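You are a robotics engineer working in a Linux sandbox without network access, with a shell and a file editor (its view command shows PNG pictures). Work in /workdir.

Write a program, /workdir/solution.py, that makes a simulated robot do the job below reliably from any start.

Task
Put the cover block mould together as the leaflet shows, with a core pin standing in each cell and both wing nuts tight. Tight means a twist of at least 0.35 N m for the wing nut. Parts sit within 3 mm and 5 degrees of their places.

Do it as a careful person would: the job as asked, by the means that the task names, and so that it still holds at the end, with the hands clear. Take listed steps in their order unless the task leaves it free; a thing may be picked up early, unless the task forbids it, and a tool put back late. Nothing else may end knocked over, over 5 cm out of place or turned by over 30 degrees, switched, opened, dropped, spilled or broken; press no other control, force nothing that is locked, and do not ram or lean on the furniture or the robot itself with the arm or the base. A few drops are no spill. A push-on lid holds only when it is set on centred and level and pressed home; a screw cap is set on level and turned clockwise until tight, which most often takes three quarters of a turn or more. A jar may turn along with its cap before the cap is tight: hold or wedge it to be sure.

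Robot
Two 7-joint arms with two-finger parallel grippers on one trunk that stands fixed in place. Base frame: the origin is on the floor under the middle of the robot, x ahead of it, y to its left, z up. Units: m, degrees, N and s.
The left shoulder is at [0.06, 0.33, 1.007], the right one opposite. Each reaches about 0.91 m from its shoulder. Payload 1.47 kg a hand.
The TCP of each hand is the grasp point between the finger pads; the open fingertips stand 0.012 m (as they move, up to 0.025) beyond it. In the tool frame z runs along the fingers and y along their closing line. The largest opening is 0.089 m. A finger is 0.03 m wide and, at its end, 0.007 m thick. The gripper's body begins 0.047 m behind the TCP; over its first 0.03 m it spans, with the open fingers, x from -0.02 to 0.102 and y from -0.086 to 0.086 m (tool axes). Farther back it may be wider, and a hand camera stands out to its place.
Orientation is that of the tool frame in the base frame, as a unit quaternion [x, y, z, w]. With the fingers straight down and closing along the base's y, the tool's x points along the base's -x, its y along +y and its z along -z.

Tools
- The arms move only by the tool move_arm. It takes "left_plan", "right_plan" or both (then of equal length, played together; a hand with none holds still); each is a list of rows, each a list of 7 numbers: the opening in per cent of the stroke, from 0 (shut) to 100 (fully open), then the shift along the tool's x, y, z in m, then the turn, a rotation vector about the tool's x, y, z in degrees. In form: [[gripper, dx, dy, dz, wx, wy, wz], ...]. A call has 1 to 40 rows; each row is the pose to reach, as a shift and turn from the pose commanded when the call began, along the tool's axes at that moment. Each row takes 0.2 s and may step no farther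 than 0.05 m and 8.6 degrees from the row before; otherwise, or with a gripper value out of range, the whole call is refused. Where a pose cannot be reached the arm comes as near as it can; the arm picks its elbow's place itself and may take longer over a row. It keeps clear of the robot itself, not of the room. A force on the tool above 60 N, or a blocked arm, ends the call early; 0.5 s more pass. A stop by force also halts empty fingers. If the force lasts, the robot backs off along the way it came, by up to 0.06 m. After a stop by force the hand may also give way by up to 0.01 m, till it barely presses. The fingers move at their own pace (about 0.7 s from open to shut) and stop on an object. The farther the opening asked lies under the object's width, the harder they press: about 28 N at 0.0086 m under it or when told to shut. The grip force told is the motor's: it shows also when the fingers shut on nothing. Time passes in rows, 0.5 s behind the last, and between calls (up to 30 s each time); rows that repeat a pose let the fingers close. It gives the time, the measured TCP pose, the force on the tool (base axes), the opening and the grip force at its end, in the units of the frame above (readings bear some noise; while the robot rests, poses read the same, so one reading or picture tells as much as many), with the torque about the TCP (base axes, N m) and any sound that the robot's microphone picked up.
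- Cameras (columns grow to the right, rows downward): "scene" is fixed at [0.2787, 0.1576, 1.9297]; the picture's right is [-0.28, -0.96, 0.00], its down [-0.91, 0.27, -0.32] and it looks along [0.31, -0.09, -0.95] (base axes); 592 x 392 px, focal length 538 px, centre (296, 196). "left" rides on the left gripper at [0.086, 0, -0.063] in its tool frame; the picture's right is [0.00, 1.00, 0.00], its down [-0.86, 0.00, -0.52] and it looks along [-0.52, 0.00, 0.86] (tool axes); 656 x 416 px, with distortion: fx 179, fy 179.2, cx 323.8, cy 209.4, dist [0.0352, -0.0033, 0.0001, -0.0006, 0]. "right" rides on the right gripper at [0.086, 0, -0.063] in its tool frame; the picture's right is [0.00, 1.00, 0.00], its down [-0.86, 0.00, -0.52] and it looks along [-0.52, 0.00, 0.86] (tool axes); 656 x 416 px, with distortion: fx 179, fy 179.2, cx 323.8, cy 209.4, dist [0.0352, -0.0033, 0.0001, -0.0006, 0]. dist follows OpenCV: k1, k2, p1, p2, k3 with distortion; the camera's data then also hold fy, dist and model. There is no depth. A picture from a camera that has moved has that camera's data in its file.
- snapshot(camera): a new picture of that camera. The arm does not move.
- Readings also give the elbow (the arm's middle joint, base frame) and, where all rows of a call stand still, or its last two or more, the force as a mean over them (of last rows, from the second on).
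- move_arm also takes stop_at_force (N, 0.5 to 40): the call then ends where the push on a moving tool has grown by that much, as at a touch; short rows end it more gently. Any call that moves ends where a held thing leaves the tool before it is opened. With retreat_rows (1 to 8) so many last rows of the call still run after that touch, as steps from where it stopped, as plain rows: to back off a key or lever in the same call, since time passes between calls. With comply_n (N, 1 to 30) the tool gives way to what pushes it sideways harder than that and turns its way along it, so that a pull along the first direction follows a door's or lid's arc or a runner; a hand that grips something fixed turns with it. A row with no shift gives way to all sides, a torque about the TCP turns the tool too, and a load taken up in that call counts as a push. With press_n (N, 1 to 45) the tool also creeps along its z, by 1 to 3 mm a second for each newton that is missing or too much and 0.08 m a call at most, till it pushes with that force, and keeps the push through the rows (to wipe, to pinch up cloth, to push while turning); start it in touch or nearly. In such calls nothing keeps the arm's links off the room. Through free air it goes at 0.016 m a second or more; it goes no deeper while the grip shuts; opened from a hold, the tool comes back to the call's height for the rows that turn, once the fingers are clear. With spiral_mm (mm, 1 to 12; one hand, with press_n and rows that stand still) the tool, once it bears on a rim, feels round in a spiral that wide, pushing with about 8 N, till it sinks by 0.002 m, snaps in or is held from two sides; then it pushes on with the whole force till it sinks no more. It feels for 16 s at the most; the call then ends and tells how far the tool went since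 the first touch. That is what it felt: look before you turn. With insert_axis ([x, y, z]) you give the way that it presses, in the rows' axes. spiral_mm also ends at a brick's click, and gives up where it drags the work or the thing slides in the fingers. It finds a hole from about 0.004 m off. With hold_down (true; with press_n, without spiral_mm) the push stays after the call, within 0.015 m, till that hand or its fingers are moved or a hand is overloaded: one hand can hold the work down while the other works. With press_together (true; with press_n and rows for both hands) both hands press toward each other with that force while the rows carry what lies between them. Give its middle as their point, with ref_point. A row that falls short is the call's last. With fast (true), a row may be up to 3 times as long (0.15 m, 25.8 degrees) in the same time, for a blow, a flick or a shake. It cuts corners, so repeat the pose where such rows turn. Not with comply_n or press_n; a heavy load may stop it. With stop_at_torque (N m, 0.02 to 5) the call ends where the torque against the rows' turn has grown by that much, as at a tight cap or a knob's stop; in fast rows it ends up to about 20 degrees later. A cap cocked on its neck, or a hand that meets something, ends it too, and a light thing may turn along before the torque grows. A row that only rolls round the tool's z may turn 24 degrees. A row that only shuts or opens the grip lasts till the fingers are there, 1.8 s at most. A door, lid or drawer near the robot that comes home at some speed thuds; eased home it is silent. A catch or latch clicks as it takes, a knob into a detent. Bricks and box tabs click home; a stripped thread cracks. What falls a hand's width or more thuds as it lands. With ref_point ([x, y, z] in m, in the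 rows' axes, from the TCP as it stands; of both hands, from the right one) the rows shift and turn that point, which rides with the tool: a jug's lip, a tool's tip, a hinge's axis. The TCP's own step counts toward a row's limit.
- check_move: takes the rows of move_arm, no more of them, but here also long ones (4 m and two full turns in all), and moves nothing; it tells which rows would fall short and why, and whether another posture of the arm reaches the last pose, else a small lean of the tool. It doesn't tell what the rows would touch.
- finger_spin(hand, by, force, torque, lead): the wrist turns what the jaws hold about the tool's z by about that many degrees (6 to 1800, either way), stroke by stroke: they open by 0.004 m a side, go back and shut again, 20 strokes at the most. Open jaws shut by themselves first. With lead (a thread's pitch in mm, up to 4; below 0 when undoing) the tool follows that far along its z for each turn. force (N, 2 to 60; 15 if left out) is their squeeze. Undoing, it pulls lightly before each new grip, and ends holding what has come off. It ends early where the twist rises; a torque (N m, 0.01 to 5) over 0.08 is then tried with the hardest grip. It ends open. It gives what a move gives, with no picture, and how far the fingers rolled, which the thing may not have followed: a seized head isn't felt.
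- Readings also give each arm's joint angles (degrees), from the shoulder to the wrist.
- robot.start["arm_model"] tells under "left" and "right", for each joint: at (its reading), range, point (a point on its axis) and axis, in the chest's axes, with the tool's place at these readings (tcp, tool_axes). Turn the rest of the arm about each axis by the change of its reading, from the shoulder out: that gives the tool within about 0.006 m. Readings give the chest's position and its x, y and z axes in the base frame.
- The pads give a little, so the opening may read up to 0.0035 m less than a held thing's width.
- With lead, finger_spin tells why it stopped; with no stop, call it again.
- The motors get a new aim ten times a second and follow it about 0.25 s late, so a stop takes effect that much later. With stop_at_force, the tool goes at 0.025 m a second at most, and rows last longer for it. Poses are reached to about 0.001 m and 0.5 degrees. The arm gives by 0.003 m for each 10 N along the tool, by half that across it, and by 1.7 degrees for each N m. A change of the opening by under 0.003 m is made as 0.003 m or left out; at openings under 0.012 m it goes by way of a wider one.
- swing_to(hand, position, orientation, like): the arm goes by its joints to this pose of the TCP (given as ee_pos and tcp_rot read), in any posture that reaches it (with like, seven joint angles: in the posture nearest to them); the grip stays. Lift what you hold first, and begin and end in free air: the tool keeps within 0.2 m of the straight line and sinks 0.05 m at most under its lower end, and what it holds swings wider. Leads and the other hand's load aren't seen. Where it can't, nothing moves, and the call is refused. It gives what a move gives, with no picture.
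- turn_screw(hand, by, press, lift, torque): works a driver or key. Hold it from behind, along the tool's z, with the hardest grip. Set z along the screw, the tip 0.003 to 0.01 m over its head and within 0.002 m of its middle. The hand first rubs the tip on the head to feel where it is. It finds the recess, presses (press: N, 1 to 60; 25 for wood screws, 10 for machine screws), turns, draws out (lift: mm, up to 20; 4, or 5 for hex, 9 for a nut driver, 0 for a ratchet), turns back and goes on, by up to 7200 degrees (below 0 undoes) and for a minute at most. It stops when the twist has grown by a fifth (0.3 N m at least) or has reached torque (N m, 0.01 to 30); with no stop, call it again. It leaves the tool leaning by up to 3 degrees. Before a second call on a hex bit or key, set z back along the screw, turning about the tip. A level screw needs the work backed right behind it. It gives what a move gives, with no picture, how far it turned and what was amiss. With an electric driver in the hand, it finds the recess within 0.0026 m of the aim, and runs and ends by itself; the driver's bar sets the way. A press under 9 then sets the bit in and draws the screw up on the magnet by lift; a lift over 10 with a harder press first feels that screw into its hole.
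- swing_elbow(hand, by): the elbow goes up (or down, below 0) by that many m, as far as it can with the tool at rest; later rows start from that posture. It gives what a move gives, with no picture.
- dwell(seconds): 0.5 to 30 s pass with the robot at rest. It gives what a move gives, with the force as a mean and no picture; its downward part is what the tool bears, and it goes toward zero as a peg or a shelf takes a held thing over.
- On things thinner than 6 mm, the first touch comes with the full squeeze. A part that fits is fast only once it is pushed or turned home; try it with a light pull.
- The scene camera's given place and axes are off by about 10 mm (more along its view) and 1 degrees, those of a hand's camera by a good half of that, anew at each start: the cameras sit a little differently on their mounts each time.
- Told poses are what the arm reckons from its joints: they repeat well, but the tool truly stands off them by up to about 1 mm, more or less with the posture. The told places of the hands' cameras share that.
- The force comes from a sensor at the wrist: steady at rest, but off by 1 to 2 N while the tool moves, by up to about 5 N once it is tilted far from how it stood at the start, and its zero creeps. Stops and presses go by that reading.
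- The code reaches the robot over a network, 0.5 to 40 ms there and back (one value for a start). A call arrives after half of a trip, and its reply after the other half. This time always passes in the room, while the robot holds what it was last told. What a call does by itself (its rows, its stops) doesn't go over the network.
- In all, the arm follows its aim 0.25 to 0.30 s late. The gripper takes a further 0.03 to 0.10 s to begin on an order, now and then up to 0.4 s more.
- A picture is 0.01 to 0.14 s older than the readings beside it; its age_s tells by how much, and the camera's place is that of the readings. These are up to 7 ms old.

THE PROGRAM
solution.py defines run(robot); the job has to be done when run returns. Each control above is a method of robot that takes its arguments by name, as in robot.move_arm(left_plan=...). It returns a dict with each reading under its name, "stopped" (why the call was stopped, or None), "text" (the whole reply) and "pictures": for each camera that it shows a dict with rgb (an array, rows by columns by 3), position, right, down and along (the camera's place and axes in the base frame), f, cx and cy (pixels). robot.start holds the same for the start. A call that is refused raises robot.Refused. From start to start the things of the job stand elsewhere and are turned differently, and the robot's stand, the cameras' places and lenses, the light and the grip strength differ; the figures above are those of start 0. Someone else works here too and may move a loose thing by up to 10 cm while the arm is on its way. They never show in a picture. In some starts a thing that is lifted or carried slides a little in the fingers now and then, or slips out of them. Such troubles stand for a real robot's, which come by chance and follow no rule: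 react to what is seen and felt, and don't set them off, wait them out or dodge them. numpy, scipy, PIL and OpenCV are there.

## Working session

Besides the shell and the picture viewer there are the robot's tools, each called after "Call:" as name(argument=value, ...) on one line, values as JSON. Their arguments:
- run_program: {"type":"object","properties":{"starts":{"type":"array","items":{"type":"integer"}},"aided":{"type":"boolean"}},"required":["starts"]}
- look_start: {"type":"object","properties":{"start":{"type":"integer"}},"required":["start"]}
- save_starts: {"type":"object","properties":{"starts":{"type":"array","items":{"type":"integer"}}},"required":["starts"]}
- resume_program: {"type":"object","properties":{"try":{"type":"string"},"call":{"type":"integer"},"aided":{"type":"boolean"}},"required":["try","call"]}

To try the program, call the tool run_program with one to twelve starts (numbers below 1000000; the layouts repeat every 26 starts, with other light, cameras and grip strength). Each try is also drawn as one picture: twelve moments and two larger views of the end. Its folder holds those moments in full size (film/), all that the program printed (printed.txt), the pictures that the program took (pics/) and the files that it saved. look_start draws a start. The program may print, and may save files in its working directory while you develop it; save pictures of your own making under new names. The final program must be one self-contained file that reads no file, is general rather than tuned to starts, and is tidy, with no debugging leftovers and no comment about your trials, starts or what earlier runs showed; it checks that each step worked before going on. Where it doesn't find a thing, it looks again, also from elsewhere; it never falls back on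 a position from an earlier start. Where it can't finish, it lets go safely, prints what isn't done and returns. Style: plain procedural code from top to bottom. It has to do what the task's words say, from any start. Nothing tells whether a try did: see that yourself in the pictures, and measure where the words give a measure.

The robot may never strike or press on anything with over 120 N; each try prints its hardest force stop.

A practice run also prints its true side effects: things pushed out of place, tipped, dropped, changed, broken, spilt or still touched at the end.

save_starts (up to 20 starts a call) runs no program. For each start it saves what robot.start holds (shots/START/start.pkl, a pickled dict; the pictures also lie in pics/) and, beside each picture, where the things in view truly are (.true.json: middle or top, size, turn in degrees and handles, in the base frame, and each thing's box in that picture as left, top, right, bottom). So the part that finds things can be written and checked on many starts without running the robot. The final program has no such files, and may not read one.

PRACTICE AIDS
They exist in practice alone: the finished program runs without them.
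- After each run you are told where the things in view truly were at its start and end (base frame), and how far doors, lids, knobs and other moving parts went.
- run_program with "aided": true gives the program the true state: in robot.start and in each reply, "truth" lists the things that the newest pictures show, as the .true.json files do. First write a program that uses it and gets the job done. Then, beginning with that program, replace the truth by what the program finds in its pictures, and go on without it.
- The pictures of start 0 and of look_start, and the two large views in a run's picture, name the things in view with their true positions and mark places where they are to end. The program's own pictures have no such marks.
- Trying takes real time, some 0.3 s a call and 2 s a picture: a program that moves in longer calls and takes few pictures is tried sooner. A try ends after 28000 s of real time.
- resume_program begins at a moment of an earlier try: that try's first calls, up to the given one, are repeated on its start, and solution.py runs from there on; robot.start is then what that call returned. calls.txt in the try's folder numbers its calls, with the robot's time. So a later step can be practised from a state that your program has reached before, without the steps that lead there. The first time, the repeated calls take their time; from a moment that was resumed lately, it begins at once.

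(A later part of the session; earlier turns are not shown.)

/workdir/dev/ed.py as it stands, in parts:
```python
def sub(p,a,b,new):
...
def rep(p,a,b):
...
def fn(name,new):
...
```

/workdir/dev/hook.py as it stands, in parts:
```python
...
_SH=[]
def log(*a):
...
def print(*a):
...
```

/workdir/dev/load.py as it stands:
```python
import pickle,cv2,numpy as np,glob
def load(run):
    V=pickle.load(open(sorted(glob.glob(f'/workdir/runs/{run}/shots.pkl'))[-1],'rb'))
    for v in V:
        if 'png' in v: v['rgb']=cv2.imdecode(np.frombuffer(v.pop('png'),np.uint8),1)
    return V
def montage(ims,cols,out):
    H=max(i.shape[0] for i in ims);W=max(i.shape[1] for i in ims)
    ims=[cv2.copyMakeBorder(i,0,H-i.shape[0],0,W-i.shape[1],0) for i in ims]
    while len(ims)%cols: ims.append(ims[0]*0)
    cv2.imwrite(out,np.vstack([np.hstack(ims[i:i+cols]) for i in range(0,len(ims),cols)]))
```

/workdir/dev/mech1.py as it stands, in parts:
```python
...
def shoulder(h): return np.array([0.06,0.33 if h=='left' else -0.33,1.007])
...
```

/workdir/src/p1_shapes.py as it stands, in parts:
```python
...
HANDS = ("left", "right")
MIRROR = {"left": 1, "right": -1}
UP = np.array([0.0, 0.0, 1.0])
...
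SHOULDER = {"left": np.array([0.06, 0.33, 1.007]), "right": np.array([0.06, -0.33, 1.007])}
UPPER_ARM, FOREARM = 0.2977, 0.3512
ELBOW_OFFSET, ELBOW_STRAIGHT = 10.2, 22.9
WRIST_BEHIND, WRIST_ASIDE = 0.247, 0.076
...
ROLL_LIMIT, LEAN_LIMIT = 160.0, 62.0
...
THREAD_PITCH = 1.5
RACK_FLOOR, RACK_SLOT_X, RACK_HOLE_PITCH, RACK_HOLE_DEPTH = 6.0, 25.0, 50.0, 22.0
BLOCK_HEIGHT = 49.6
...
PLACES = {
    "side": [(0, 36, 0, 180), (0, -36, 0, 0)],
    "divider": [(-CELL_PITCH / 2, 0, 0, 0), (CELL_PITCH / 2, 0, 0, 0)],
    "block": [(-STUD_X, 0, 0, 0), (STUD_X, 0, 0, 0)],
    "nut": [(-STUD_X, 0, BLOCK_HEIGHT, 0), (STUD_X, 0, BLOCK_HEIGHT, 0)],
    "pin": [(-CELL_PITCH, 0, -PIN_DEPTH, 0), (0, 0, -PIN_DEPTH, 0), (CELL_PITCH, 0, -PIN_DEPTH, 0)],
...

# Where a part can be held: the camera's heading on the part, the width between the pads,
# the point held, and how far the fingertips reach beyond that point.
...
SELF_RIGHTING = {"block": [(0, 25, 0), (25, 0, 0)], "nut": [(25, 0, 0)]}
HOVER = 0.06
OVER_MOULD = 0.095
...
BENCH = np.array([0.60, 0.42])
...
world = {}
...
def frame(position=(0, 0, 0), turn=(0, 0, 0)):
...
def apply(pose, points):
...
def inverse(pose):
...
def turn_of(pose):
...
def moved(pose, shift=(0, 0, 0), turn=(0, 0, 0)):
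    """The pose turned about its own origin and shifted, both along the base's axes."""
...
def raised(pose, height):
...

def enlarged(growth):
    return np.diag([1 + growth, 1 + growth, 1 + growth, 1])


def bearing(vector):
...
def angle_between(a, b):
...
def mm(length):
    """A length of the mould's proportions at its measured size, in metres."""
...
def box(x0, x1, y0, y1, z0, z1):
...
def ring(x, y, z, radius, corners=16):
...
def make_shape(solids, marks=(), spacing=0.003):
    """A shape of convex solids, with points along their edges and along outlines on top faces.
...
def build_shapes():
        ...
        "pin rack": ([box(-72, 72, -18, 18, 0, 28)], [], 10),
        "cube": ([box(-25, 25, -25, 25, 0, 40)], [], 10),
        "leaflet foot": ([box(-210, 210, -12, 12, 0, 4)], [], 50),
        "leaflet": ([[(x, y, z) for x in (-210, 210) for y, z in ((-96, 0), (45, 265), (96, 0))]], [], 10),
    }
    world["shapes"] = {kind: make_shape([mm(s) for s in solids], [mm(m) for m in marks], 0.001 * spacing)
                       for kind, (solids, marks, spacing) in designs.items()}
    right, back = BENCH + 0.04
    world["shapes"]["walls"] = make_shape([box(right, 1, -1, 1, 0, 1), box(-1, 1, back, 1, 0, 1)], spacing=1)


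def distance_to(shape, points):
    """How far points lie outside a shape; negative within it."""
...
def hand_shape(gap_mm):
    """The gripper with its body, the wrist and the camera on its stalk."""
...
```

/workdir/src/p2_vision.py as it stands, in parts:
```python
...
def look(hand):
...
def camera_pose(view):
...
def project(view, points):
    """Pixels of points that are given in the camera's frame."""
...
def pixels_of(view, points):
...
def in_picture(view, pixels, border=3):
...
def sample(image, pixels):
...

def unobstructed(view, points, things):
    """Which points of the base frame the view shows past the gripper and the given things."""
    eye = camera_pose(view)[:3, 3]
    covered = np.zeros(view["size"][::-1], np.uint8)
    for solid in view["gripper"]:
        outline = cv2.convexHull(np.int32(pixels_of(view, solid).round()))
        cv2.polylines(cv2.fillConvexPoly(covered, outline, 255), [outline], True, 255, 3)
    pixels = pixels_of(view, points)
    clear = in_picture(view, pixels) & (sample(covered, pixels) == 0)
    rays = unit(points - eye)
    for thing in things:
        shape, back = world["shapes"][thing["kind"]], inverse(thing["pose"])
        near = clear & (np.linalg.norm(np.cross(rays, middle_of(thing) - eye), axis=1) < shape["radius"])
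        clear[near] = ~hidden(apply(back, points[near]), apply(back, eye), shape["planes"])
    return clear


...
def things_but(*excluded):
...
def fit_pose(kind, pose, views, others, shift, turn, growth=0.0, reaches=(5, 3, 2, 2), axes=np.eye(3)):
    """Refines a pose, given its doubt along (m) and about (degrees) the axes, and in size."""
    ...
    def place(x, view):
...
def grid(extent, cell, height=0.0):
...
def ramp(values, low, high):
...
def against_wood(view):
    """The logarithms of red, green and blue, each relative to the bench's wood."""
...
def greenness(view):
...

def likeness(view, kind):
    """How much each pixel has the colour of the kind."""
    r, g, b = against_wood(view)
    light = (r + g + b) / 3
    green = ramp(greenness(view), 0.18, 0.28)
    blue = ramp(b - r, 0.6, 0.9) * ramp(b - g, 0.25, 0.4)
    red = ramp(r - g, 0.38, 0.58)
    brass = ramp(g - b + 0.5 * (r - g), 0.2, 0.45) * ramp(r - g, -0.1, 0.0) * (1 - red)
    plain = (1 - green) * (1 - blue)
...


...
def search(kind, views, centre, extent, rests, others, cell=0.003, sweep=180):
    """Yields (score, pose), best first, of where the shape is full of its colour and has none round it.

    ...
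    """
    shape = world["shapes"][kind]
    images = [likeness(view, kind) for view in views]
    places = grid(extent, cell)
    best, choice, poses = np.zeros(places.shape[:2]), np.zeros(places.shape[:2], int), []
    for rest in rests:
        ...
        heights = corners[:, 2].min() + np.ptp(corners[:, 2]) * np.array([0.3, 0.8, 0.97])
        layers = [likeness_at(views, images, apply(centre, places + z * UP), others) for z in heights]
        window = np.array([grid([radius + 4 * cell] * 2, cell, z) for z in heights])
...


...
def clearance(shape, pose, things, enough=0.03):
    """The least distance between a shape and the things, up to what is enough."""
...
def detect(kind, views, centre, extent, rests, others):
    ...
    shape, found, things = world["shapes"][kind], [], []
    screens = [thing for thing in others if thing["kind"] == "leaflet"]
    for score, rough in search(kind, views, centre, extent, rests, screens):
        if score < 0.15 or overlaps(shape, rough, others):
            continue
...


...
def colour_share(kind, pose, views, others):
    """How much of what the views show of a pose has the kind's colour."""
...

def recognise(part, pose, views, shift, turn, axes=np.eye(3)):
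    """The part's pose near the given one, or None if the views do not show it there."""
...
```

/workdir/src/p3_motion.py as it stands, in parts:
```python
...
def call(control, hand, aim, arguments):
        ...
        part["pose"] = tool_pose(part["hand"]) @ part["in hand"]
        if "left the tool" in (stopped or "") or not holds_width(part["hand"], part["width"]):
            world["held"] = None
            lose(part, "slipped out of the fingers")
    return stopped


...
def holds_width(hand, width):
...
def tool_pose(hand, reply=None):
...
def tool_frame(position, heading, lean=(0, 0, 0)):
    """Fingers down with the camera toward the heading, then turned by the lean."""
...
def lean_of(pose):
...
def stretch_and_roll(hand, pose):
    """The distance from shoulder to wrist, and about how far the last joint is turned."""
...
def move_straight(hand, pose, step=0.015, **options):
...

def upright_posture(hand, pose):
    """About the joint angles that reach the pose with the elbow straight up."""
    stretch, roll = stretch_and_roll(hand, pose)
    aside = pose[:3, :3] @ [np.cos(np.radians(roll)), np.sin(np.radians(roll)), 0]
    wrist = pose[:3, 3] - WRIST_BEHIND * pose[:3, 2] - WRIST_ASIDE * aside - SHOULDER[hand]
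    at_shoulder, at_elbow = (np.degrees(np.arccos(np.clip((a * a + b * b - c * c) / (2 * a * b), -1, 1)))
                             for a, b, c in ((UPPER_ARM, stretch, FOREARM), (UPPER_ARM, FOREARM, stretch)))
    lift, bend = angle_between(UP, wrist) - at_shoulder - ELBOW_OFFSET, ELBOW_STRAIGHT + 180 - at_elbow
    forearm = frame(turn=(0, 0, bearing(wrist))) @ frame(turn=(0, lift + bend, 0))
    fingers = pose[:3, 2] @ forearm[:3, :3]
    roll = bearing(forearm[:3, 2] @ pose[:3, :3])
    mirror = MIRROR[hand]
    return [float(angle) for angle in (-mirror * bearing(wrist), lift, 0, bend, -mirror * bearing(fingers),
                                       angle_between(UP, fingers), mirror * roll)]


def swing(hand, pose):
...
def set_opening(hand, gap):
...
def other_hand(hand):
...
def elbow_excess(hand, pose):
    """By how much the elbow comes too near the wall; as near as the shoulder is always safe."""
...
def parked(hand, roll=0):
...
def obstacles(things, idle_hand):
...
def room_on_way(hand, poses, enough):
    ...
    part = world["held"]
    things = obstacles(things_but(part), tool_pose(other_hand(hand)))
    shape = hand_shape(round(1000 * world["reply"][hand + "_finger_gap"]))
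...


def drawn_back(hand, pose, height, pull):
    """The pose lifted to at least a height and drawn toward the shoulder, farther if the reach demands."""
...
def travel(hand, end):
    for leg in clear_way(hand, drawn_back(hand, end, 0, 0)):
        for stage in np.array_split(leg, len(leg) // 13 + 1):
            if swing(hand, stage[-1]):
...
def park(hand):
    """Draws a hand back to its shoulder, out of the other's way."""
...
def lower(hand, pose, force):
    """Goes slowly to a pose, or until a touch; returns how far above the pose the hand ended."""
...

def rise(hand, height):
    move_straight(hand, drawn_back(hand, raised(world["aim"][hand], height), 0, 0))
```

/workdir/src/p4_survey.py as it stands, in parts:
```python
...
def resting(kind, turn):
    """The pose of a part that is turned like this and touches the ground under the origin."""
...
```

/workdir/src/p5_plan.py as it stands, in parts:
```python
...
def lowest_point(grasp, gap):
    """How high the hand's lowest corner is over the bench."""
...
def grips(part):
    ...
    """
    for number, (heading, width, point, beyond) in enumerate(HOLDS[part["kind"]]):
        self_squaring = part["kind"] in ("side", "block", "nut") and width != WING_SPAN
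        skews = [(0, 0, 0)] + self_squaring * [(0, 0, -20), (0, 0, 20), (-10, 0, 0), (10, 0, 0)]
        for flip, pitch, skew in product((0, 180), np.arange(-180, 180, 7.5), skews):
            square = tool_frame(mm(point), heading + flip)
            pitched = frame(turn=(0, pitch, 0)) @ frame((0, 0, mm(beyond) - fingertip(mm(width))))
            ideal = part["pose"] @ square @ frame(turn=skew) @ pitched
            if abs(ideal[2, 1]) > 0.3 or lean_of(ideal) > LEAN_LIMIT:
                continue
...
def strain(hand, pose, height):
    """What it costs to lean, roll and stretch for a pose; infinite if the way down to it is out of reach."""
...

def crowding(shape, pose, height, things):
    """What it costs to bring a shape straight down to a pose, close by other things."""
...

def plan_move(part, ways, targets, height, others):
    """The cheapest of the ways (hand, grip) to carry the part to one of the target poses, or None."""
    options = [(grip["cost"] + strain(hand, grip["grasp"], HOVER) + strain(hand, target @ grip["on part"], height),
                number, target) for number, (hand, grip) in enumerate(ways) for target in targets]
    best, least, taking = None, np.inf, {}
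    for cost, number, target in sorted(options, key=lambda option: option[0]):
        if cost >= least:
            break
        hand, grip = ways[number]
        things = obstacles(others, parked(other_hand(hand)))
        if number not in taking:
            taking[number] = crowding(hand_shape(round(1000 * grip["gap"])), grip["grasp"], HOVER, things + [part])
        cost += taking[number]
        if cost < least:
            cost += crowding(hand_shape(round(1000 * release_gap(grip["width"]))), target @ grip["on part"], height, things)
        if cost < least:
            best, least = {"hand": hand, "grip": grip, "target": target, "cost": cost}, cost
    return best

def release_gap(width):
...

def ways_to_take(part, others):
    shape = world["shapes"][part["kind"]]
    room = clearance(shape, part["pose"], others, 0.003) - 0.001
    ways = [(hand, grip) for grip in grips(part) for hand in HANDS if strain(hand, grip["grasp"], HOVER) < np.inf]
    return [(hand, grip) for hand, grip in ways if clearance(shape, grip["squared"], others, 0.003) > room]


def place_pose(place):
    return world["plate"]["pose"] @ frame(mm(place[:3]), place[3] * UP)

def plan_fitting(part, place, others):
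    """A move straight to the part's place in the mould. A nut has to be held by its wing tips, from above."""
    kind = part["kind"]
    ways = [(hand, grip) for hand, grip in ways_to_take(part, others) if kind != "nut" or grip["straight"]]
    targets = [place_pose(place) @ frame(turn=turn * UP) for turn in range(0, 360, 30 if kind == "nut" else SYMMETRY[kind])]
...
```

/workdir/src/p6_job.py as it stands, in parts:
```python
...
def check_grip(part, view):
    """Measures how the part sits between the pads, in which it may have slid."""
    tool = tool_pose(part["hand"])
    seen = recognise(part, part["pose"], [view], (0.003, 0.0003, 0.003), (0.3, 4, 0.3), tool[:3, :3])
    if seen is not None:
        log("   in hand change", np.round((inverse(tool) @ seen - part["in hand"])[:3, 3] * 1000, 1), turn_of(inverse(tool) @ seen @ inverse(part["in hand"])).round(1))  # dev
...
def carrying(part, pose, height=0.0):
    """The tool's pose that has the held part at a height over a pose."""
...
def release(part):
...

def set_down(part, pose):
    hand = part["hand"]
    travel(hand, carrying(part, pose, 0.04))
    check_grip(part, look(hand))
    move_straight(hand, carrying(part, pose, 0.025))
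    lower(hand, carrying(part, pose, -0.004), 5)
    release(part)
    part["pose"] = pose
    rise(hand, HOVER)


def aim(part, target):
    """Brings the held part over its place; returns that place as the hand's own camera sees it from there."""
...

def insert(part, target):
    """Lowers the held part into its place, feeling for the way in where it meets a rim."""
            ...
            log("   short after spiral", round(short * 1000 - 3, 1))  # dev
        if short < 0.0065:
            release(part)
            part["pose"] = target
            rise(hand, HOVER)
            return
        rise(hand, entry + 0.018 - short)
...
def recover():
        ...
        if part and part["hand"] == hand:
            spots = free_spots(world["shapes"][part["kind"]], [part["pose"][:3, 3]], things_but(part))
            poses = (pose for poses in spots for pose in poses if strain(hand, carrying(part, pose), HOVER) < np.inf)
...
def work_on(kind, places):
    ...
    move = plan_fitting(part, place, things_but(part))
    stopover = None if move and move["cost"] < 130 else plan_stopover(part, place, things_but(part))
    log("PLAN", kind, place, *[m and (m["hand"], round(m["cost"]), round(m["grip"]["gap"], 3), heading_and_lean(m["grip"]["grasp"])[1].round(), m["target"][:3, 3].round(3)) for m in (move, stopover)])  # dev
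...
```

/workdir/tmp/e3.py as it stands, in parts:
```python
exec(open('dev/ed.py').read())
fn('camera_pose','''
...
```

View /workdir/tmp/a.png

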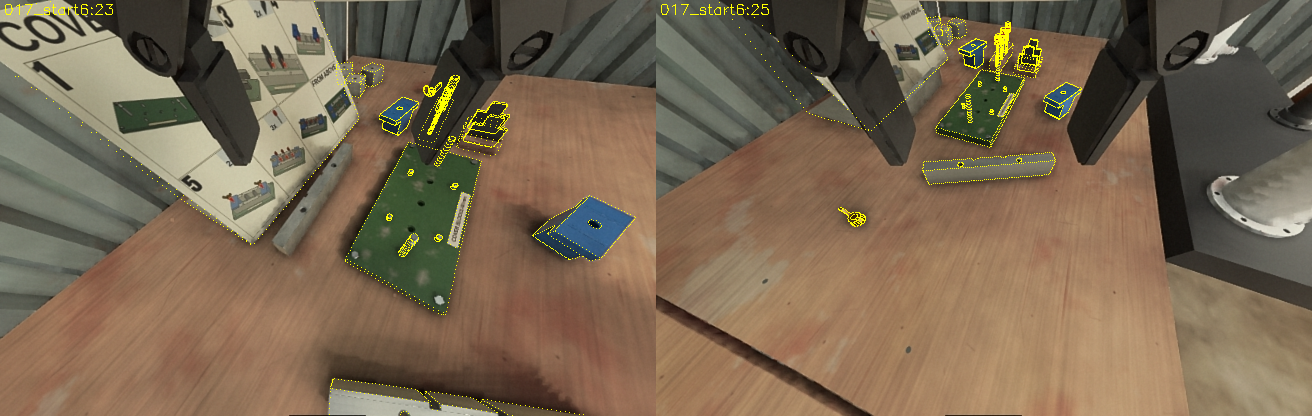

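```bash
cd /workdir && cp -r src tmp/src_before_recovery && cat > tmp/e4.py <<'E'
exec(open('dev/ed.py').read())
# ---- shapes / tables
sub(1,'# Where a part can be held','HOVER = 0.06','''# Where a part can be held: the turn that puts the closing line (y) across it, the width between
# the pads, the point held, and how far the fingertips reach beyond that point.
ACROSS_X, ACROSS_Y, ACROSS_Z = (0, 0, 90), (0, 0, 0), (90, 0, 0)
WING_SPAN, HUB_WIDTH, PIN_HEAD = 50.6, 22.0, (0, 0, 66)
HOLDS = {
    "side": [(ACROSS_Y, 22, (0, 0, 26), 12), (ACROSS_Z, 40, (0, 0, 20), 8)],
    "divider": [(ACROSS_X, 6, (0, 0, 50), 9), (ACROSS_Y, 26, (0, 0, 52), 7), (ACROSS_Y, 56.8, (0, 0, 28), 7)],
    "block": [(ACROSS_X, 44, (0, y, 35), 12) for y in (0, -18, 18)]
             + [(across, width, (x, 0, z), 9) for x in (-12, 12)
                for across, width, z in ((ACROSS_Y, 49, 15), (ACROSS_Z, BLOCK_HEIGHT, BLOCK_HEIGHT / 2))],
    "nut": [(ACROSS_X, WING_SPAN, (0, 0, 17), 10), (ACROSS_Y, 4.2, (-19, 0, 20), 5), (ACROSS_Y, 4.2, (19, 0, 20), 5)],
    "pin": [((0, 0, heading), 18, PIN_HEAD, 9) for heading in range(0, 180, 30)],
}
# The turns in which a part lies still when it has fallen over, those nearest to being stood up first.
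FALLEN = {"side": [(0, 90, 0), (0, -90, 0), (90, 0, 0), (-90, 0, 0)], "divider": [(0, 90, 0)], "pin": [(0, 85, 0)],
          "block": [(59, 0, 0), (0, 90, 0), (180, 0, 0)], "nut": [(108, 0, 0)]}
# Tilts at which a part can be let go, each with the turn that it then drops into.
UPRIGHT = (0, 0, 0)
SETTLES = {"block": [((0, 25, 0), UPRIGHT), ((22, 0, 0), UPRIGHT), ((78, 0, 0), (59, 0, 0))],
           "nut": [((30, 0, 0), UPRIGHT)]}

''')
rep(1,'RACK_FLOOR, RACK_SLOT_X, RACK_HOLE_PITCH, RACK_HOLE_DEPTH = 6.0, 25.0, 50.0, 22.0','RACK_FLOOR, RACK_SLOT_X = 6.0, 25.0')
rep(1,'''spacing=1)
''','''spacing=1)
    world["shapes"]["bench"] = make_shape([box(-1, 1, -1, 1, -1, 0)], spacing=2)
''')
rep(1,'''def enlarged(''','''def backed(pose, distance):
    """A pose of the tool, drawn back along its fingers."""
    return pose @ frame((0, 0, -distance))


def enlarged(''')
# ---- vision
rep(2,'''def unobstructed(view, points, things):
    """Which points of the base frame the view shows past the gripper and the given things."""
    eye = camera_pose(view)[:3, 3]
    covered = np.zeros(view["size"][::-1], np.uint8)
    for solid in view["gripper"]:
        outline = cv2.convexHull(np.int32(pixels_of(view, solid).round()))
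        cv2.polylines(cv2.fillConvexPoly(covered, outline, 255), [outline], True, 255, 3)
    pixels = pixels_of(view, points)
    clear = in_picture(view, pixels) & (sample(covered, pixels) == 0)
''','''def silhouette(view, solids):
    """An image that is 1 where convex solids, given by points of the base frame, cover the view."""
    covered, back = np.zeros(view["size"][::-1], np.uint8), inverse(camera_pose(view))
    for solid in solids:
        points = apply(back, solid)
        if points[:, 2].max() > 0.01:
            outline = cv2.convexHull(np.int32(np.clip(project(view, points[points[:, 2] > 0]), -9999, 9999).round()))
            cv2.polylines(cv2.fillConvexPoly(covered, outline, 1), [outline], True, 1, 3)
    return covered


def unobstructed(view, points, things):
    """Which points of the base frame the view shows past the gripper and the given things."""
    eye = camera_pose(view)[:3, 3]
    pixels = pixels_of(view, points)
    clear = in_picture(view, pixels) & (sample(silhouette(view, view["gripper"]), pixels) == 0)
''')
fn('likeness','''
def colour_classes(view):
    r, g, b = against_wood(view)
    light = (r + g + b) / 3
    green = ramp(greenness(view), 0.18, 0.28)
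    blue = ramp(b - r, 0.6, 0.9) * ramp(b - g, 0.25, 0.4)
    red = ramp(r - g, 0.35, 0.55)
    brass = ramp(g - b + 0.5 * (r - g), 0.2, 0.45) * ramp(r - g, -0.1, 0.0) * (1 - red)
    plain = (1 - green) * (1 - blue)
    grey = plain * ramp(b - r, 0.08, 0.26) * ramp(light, -1.1, -0.6)
    dark = plain * ramp(b - r, -0.15, 0.1) * ramp(-light, 0.4, 0.8)
    return {"slab": green, "block": blue, "pin": red, "nut": brass, "side": grey, "cube": grey,
            "divider": dark, "divider pair": dark, "leaflet": grey, "leaflet foot": grey * ramp(light, -0.6, 0.2)}


def likeness(view, kind):
    """How much each pixel has the colour of the kind."""
    if "classes" not in view:
        view["classes"] = colour_classes(view)
    return view["classes"][kind]


def unexplained(view, kind, others):
    """The kind's colour in a view, dimmed where it may belong to a thing that is known already."""
    alike = [apply(thing["pose"], world["shapes"][thing["kind"]]["points"])
             for thing in others if thing["kind"] in (kind, "leaflet")]
    return likeness(view, kind) * np.float32(1 - 0.75 * silhouette(view, alike))
''')
rep(2,'''    images = [likeness(view, kind) for view in views]
    places''','''    images = [unexplained(view, kind, others) for view in views]
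    screens = [thing for thing in others if thing["kind"] == "leaflet"]
    places''')
rep(2,'places + z * UP), others) for z','places + z * UP), screens) for z')
rep(2,'''    screens = [thing for thing in others if thing["kind"] == "leaflet"]
    for score, rough in search(kind, views, centre, extent, rests, screens):''','''    for score, rough in search(kind, views, centre, extent, rests, others):''')
fn('recognise','''
def recognise(part, guesses, views, shift, turn, axes=np.eye(3)):
    """The part's pose near one of the guesses, of which the first is the likeliest; None if the views show none."""
    kind, others = part["kind"], things_but(part)
    best, most = None, 0.0
    for number, guess in enumerate(guesses):
        pose, support = fit_pose(kind, guess, views, others, shift, turn, reaches=(8, 5, 3, 2, 2), axes=axes)
        colour = colour_share(kind, pose, views, others)
        merit = support - (0.35 if colour > 0.3 else 0.65) - 0.15 * (number > 0)
        if number == 0 or merit > most: log("   recognise", kind, number, support, colour, pose)  # dev
        if merit > most:
            best, most = pose, merit
        if most > 0.5:
            break
    return best
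''')
# ---- motion
rep(3,'''        if "left the tool" in (stopped or "") or not holds_width(part["hand"], part["width"]):
            world["held"] = None
            lose(part, "slipped out of the fingers")
''','''        gap = world["reply"][part["hand"] + "_finger_gap"]
        if gap < 0.002:
            world["held"] = None
            lose(part, "slipped out of the fingers")
        if not holds_width(part["hand"], part["width"]):
            part["width"] = gap
            raise RuntimeError(f"a {part['kind']} shifted in the fingers")
''')
fn('lose','''
def forget(part):
    part["last seen"], part["pose"], part["place"] = part["pose"], None, None


def lose(part, why):
    forget(part)
    raise RuntimeError(f"a {part['kind']} {why}")
''')
fn('upright_posture','''
def upright_posture(hand, pose):
    """About the joint angles that reach the pose with the elbow straight up."""
    roll = stretch_and_roll(hand, pose)[1]
    for _ in range(3):
        wrist = apply(pose @ frame(turn=roll * UP), (-WRIST_ASIDE, 0, -WRIST_BEHIND)) - SHOULDER[hand]
        stretch = np.linalg.norm(wrist)
        at_shoulder, at_elbow = (np.degrees(np.arccos(np.clip((a * a + b * b - c * c) / (2 * a * b), -1, 1)))
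                                 for a, b, c in ((UPPER_ARM, stretch, FOREARM), (UPPER_ARM, FOREARM, stretch)))
        lift, bend = angle_between(UP, wrist) - at_shoulder - ELBOW_OFFSET, ELBOW_STRAIGHT + 180 - at_elbow
        forearm = frame(turn=(0, 0, bearing(wrist))) @ frame(turn=(0, lift + bend, 0))
        roll = bearing(forearm[:3, 2] @ pose[:3, :3])
    fingers, mirror = pose[:3, 2] @ forearm[:3, :3], MIRROR[hand]
    return [float(angle) for angle in (-mirror * bearing(wrist), lift, 0, bend, -mirror * bearing(fingers),
                                       angle_between(UP, fingers), mirror * roll)]
''')
rep(3,'things = obstacles(things_but(part), tool_pose(other_hand(hand)))','things = obstacles(things_but(part) + [{"kind": "bench", "pose": world["bench"]}], tool_pose(other_hand(hand)))')
rep(3,'''        for stage in np.array_split(leg, len(leg) // 13 + 1):''','''        tilting = angle_between(leg[0][:3, 2], leg[-1][:3, 2])
        for stage in np.array_split(leg, int(max(len(leg) / 13, tilting / 25)) + 1):''')
fn('rise','''
def rise(hand, height):
    move_straight(hand, drawn_back(hand, raised(world["aim"][hand], height), 0, 0))


def withdraw(hand):
    move_straight(hand, drawn_back(hand, backed(world["aim"][hand], HOVER), 0, 0))
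''')
# ---- plan
rep(5,'''    for number, (heading, width, point, beyond) in enumerate(HOLDS[part["kind"]]):
''','''    for number, (across, width, point, beyond) in enumerate(HOLDS[part["kind"]]):
        if abs((part["pose"] @ frame(turn=across))[2, 1]) > 0.6:
            continue
''')
rep(5,'tool_frame(mm(point), heading + flip)','tool_frame(mm(point), flip, across)')
rep(5,'if abs(ideal[2, 1]) > 0.3 or lean_of(ideal) > LEAN_LIMIT:','if lean_of(ideal) > LEAN_LIMIT:')
fn('crowding','''
def awkwardness(hand, pose, gap, others):
    """What it costs to bring the hand to a pose with a cramped wrist or close by other things."""
    swivel, bend, roll = upright_posture(hand, pose)[4:]
    if abs(swivel) > 110 or abs(roll) > 168 or lowest_point(pose, gap) < 0 or elbow_excess(hand, pose):
        return np.inf
    room, things = 0.009, obstacles(others, parked(other_hand(hand)))
    for on_the_way in (pose, backed(pose, 0.02), backed(pose, 0.04), backed(pose, 0.06), raised(pose, 0.03)):
        room = clearance(hand_shape(round(1000 * gap)), on_the_way, things, room)
        if room < 0.0025:
            return np.inf
    return 8000 * (0.009 - room) + 4 * max(20 - bend, 0)
''')
fn('plan_move','''
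def plan_move(part, ways, targets, height, others):
    """The cheapest of the ways to carry the part to one of the target poses, or None."""
    options = [(way["cost"] + strain(way["hand"], target @ way["on part"], height), way, target)
               for way in ways if way.get("taking") != np.inf for target in targets]
    best, least = None, np.inf
    for cost, way, target in sorted(options, key=lambda option: option[0]):
        if cost >= least:
            break
        if "taking" not in way:
            way["taking"] = awkwardness(way["hand"], way["grasp"], way["gap"], others + [part])
        cost += way["taking"]
        if cost < least:
            cost += awkwardness(way["hand"], target @ way["on part"], release_gap(way["width"]), others)
        if cost < least:
            best, least = dict(way, target=target, cost=cost), cost
    return best
''')
fn('ways_to_take','''
def ways_to_take(part, others):
    """The grips that a hand can reach, each with that hand."""
    shape = world["shapes"][part["kind"]]
    room = clearance(shape, part["pose"], others, 0.003) - 0.001
    ways = [dict(grip, hand=hand, cost=grip["cost"] + strain(hand, grip["grasp"], HOVER))
            for grip in grips(part) for hand in HANDS]
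    return [way for way in ways if way["cost"] < np.inf and clearance(shape, way["squared"], others, 0.003) > room]
''')
rep(5,'ways = [(hand, grip) for hand, grip in ways_to_take(part, others) if kind != "nut" or grip["straight"]]','ways = [way for way in ways_to_take(part, others) if kind != "nut" or way["straight"]]')
fn('free_spots','''
def free_spots(near, others, spacing):
    """Spots on the bench that have room round them, by their distance from the near points and from a shoulder."""
    spots = apply(world["bench"], grid(BENCH - 0.15, spacing)).reshape(-1, 3)
    for thing in others:
        spots = spots[distance_to(world["shapes"][thing["kind"]], apply(inverse(thing["pose"]), spots)) > 0.055]
    stretch = np.array([np.linalg.norm((spots - SHOULDER[hand])[:, :2], axis=1) for hand in HANDS]).min(axis=0)
    detour = sum(np.linalg.norm(spots - point, axis=1) for point in near)
    return spots[np.argsort(detour + 3 * np.maximum(np.abs(stretch - 0.52) - 0.06, 0))]


def moves_to_spot(part, ways, turn, spot, others):
    """The moves that set the part down on a spot in this turn, one for each heading that works, cheapest first."""
    kind = part["kind"]
    rests = [resting(kind, turn)] + (kind != "side" and turn != UPRIGHT) * [resting(kind, turn) @ frame(turn=180 * UP)]
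    moves = []
    for rest in rests:
        suited = [way for way in ways if lean_of(rest @ way["on part"]) < LEAN_LIMIT
                  and lowest_point(frame(spot) @ rest @ way["on part"], way["width"]) > 0]
        for heading in range(0, 360, 30):
            target = frame(spot, heading * UP) @ rest
            if clearance(world["shapes"][kind], target, others, 0.05) > 0.04:
                move = plan_move(part, suited, [target], HOVER, others)
                moves += [dict(move, ground=frame(spot, heading * UP))] if move else []
    return sorted(moves, key=lambda move: move["cost"])


def stages_of(kind):
    """The turns in which a part can be set down, each with the one that it ends in; the most useful come first."""
    return [(UPRIGHT, UPRIGHT)] + SETTLES.get(kind, []) + [(turn, turn) for turn in FALLEN[kind]]
''')
fn('plan_stopover','''
def plan_stopover(part, place, others, stages, spots):
    """A move to a spot on the bench from which the part can be fitted, or brought to an earlier one of the stages."""
    ways = ways_to_take(part, others)
    for number, (turn, settled) in enumerate(stages):
        tries = ((spot, move) for spot in spots[:80:1 if turn == UPRIGHT else 5]
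                 for move in moves_to_spot(part, ways, turn, spot, others)[:2 if settled == UPRIGHT else 12])
        for spot, move in islice(tries, 36):
            then = dict(part, pose=move["ground"] @ resting(part["kind"], settled))
            fitting = plan_fitting(then, place, others)
            if fitting and fitting["cost"] < (90 if settled == UPRIGHT else np.inf):
                return dict(move, stays=turn == settled)
            if settled != UPRIGHT and plan_stopover(then, place, others, stages[:number], [spot]):
                return dict(move, stays=turn == settled)
    return None


def plan_next(part, place):
    """The next move of a part: straight to its place, unless that is awkward and a stopover is possible."""
    others, goal = things_but(part), place_pose(place)[:3, 3]
    fitting = plan_fitting(part, place, others)
    if fitting and (fitting["cost"] < 130 or part["kind"] == "pin"):
        return fitting
    fitter = min(HANDS, key=lambda hand: np.linalg.norm(goal - SHOULDER[hand]))
    spots = free_spots([part["pose"][:3, 3], goal], others, 0.04)
    spots = spots[np.linalg.norm((spots - SHOULDER[fitter])[:, :2], axis=1) < 0.66]
    return plan_stopover(part, place, others, stages_of(part["kind"]), spots) or fitting
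''')
# ---- job
fn('take','''
def take(part, move):
    """Looks whether the part is still where it was, grips it and lifts it."""
    hand, planned = move["hand"], part["pose"]
    park(other_hand(hand))
    set_opening(hand, move["gap"])
    travel(hand, backed(move["grasp"], HOVER))
    seen = recognise(part, [planned], [look(hand)], (0.003, 0.003, 0), (0, 0, 4))
    if seen is None:
        lose(part, "is no longer where it was")
    if part["kind"] == "pin" and planned[2, 2] > 0.9:
        seen[:3, :3] = planned[:3, :3]
    part["pose"] = seen
    grasp = seen @ inverse(planned) @ move["grasp"]
    move_straight(hand, backed(grasp, HOVER - 0.01))
    if lower(hand, grasp, 8) > 0.004:
        withdraw(hand)
        lose(part, "could not be reached")
    set_opening(hand, 0)
    if not holds_width(hand, move["width"]):
        set_opening(hand, move["gap"])
        withdraw(hand)
        lose(part, "was not gripped")
    miss = apply(inverse(tool_pose(hand)), grasp[:3, 3]) * [1, 0, 1]
    part.update({"hand": hand, "width": move["width"], "in hand": frame(miss) @ inverse(move["on part"])})
    world["held"] = part
    rise(hand, HOVER)
''')
rep(6,'''    seen = recognise(part, part["pose"], [view], (0.003, 0.0003, 0.003), (0.3, 4, 0.3), tool[:3, :3])
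''','''    down = tool[2, 1] * tool[:3, 1] - UP
    guesses = [moved(part["pose"], slide * down) for slide in np.arange(0, 0.027, 0.003)]
    seen = recognise(part, guesses, [view], (0.003, 0.0003, 0.003), (0.3, 4, 0.3), tool[:3, :3])
''')
fn('set_down','''
def set_down(part, pose):
    hand = part["hand"]
    travel(hand, carrying(part, pose, 0.05))
    check_grip(part, look(hand))
    move_straight(hand, carrying(part, pose, 0.035))
    lower(hand, carrying(part, pose, -0.004), 5)
    release(part)
    part["pose"] = pose
    withdraw(hand)
''')
rep(6,'''def insert(part, target):''','''def leanings(pose):
    """A pin's pose in its hole, upright and then tipped in every direction."""
    return [pose] + [moved(pose, turn=turn) for tilt in (8, 4) for turn in ring(0, 0, 0, tilt, tilt + 2)]


def let_pin_stand(pin, target):
    """Lets go of a pin gently. It has play in its hole; if it tips, it is gripped and set upright again."""
    hand, foot = pin["hand"], target[:3, 3]
    target = raised(target, (pin["pose"] - target)[2, 3])
    centred = carrying(pin, target)
    for regrips_left in range(5, -1, -1):
        move_straight(hand, carrying(pin, target, PIN_DROP))
        world["held"] = None
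        set_opening(hand, pin["width"] + 0.001)
        release(pin)
        seen = recognise(pin, leanings(target), [look(hand)], (0.001, 0.001, 0.001), (2, 2, 0))
        if seen is None or angle_between(seen[:3, 2], UP) < 2.5 or not regrips_left:
            return
        along_pads = turn_of(seen @ inverse(target)) @ centred[:3, 1] * centred[:3, 1]
        move_straight(hand, frame(foot, along_pads / 2) @ frame(-foot) @ centred)
        set_opening(hand, 0)
        guesses = [moved(target, turn=along_pads)] + leanings(target)
        seen = recognise(pin, guesses, [look(hand)], (0.001, 0.001, 0.001), (2, 2, 0))
        pin["in hand"] = inverse(tool_pose(hand)) @ (guesses[0] if seen is None else seen)
        world["held"] = pin


def insert(part, target):''')
rep(1,'HOVER = 0.06','PIN_DROP = 0.002\nHOVER = 0.06')
rep(6,'''        if short < 0.0065:
            release(part)
            part["pose"] = target
            rise(hand, HOVER)
''','''        if short < max(0.0065, entry / 2):
            if part["kind"] == "pin":
                let_pin_stand(part, seen)
            else:
                release(part)
            part["pose"] = target
            withdraw(hand)
''')
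E
python3 tmp/e4.py; cat > tmp/x1.py <<'E'
def truth_near(point):
    return min(_SH[-1]['truth'],key=lambda t:np.linalg.norm(t['centre']-point))
def experiment():
    global PIN_DROP
    part=world['held']; hand=part['hand']; place=place_pose(PLACES['pin'][0]); target=frame(place[:3,3],bearing(part['pose'][:3,0])*UP)
    mid=place[:3,3]+mm(38)*UP; nominal=part['in hand']; seen=aim(part,target)
    for i in range(36):
        PIN_DROP=[0,.002,-.001][i%3]
        lower(hand,carrying(part,seen,-0.003),10); n=len(_SH)
        let_pin_stand(part,seen)
        print(i,PIN_DROP,[min(s['truth'],key=lambda t:np.linalg.norm(t['centre']-mid))['tilt'] for s in _SH[n:]])
        part['in hand']=nominal; move_straight(hand,carrying(part,seen)); set_opening(hand,0); world['held']=part
        move_straight(hand,carrying(part,seen,.004))
E
python3 dev/exp.py 017_start10 56 tmp/x1.py
```

```text
resume at call 431 attempt/assemble/attempt/work_on/insert/aim
```

Call:
resume_program(try="017_start10", call=430, aided=true)

```text
start 10: the program ran to its end; ended at 1055 s after 347 calls; force stops 0; side effects: gang pin0 is still touched; picture: runs/023_start10/film.png
truly, at the start (base frame, m): mould side middle [0.434, 0.147, 0.752], turned -172.0 degrees; divider plate middle [0.629, -0.169, 0.769], turned -86.0 degrees; end block middle [0.553, 0.463, 0.757], turned -68.0 degrees; mould side middle [0.609, 0.339, 0.752], turned 170.0 degrees; divider plate middle [0.632, -0.222, 0.769], turned -86.0 degrees; end block middle [0.492, -0.008, 0.757], turned 41.0 degrees; core pin middle [0.728, -0.155, 0.778], turned -86.0 degrees; core pin middle [0.732, -0.209, 0.778], turned -86.0 degrees; core pin middle [0.735, -0.262, 0.778], turned -86.0 degrees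; wing nut middle [0.785, 0.408, 0.744], turned -129.0 degrees; wing nut middle [0.804, -0.031, 0.744], turned 123.0 degrees
truly, at the end (base frame, m): mould side middle [0.635, 0.051, 0.769], turned -86.0 degrees; divider plate middle [0.672, 0.083, 0.78], turned -86.0 degrees; end block middle [0.666, 0.164, 0.774], turned -86.0 degrees; mould side middle [0.712, 0.056, 0.769], turned 94.0 degrees; divider plate middle [0.676, 0.023, 0.78], turned -86.0 degrees; end block middle [0.682, -0.057, 0.774], turned 94.0 degrees; core pin middle [0.67, 0.113, 0.779], turned 16.0 degrees; core pin middle [0.732, -0.209, 0.778], turned -86.0 degrees; core pin middle [0.735, -0.262, 0.778], turned -86.0 degrees; wing nut middle [0.666, 0.163, 0.814], turned -44.0 degrees; leaflet middle [0.988, 0.05, 0.874], turned -84.0 degrees
0 0 [0]
1 0.002 [0]
2 -0.001 [0]
3 0 [0]
4 0.002 [1]
5 -0.001 [0]
6 0 [1]
7 0.002 [0]
8 -0.001 [5, 1, 0]
9 0 [0]
10 0.002 [4, 0, 0]
11 -0.001 [7, 7, 0]
12 0 [0]
13 0.002 [7, 7, 0]
14 -0.001 [0]
15 0 [0]
16 0.002 [0]
17 -0.001 [1]
18 0 [0]
19 0.002 [8, 8, 8, 7, 0]
20 -0.001 [4, 4, 0]
21 0 [0]
22 0.002 [1]
23 -0.001 [0]
24 0 [0]
25 0.002 [0]
26 -0.001 [0]
27 0 [3, 0, 0]
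28 0.002 [1]
29 -0.001 [0]
30 0 [0]
31 0.002 [0]
32 -0.001 [0]
33 0 [0]
34 0.002 [0]
35 -0.001 [0]
```

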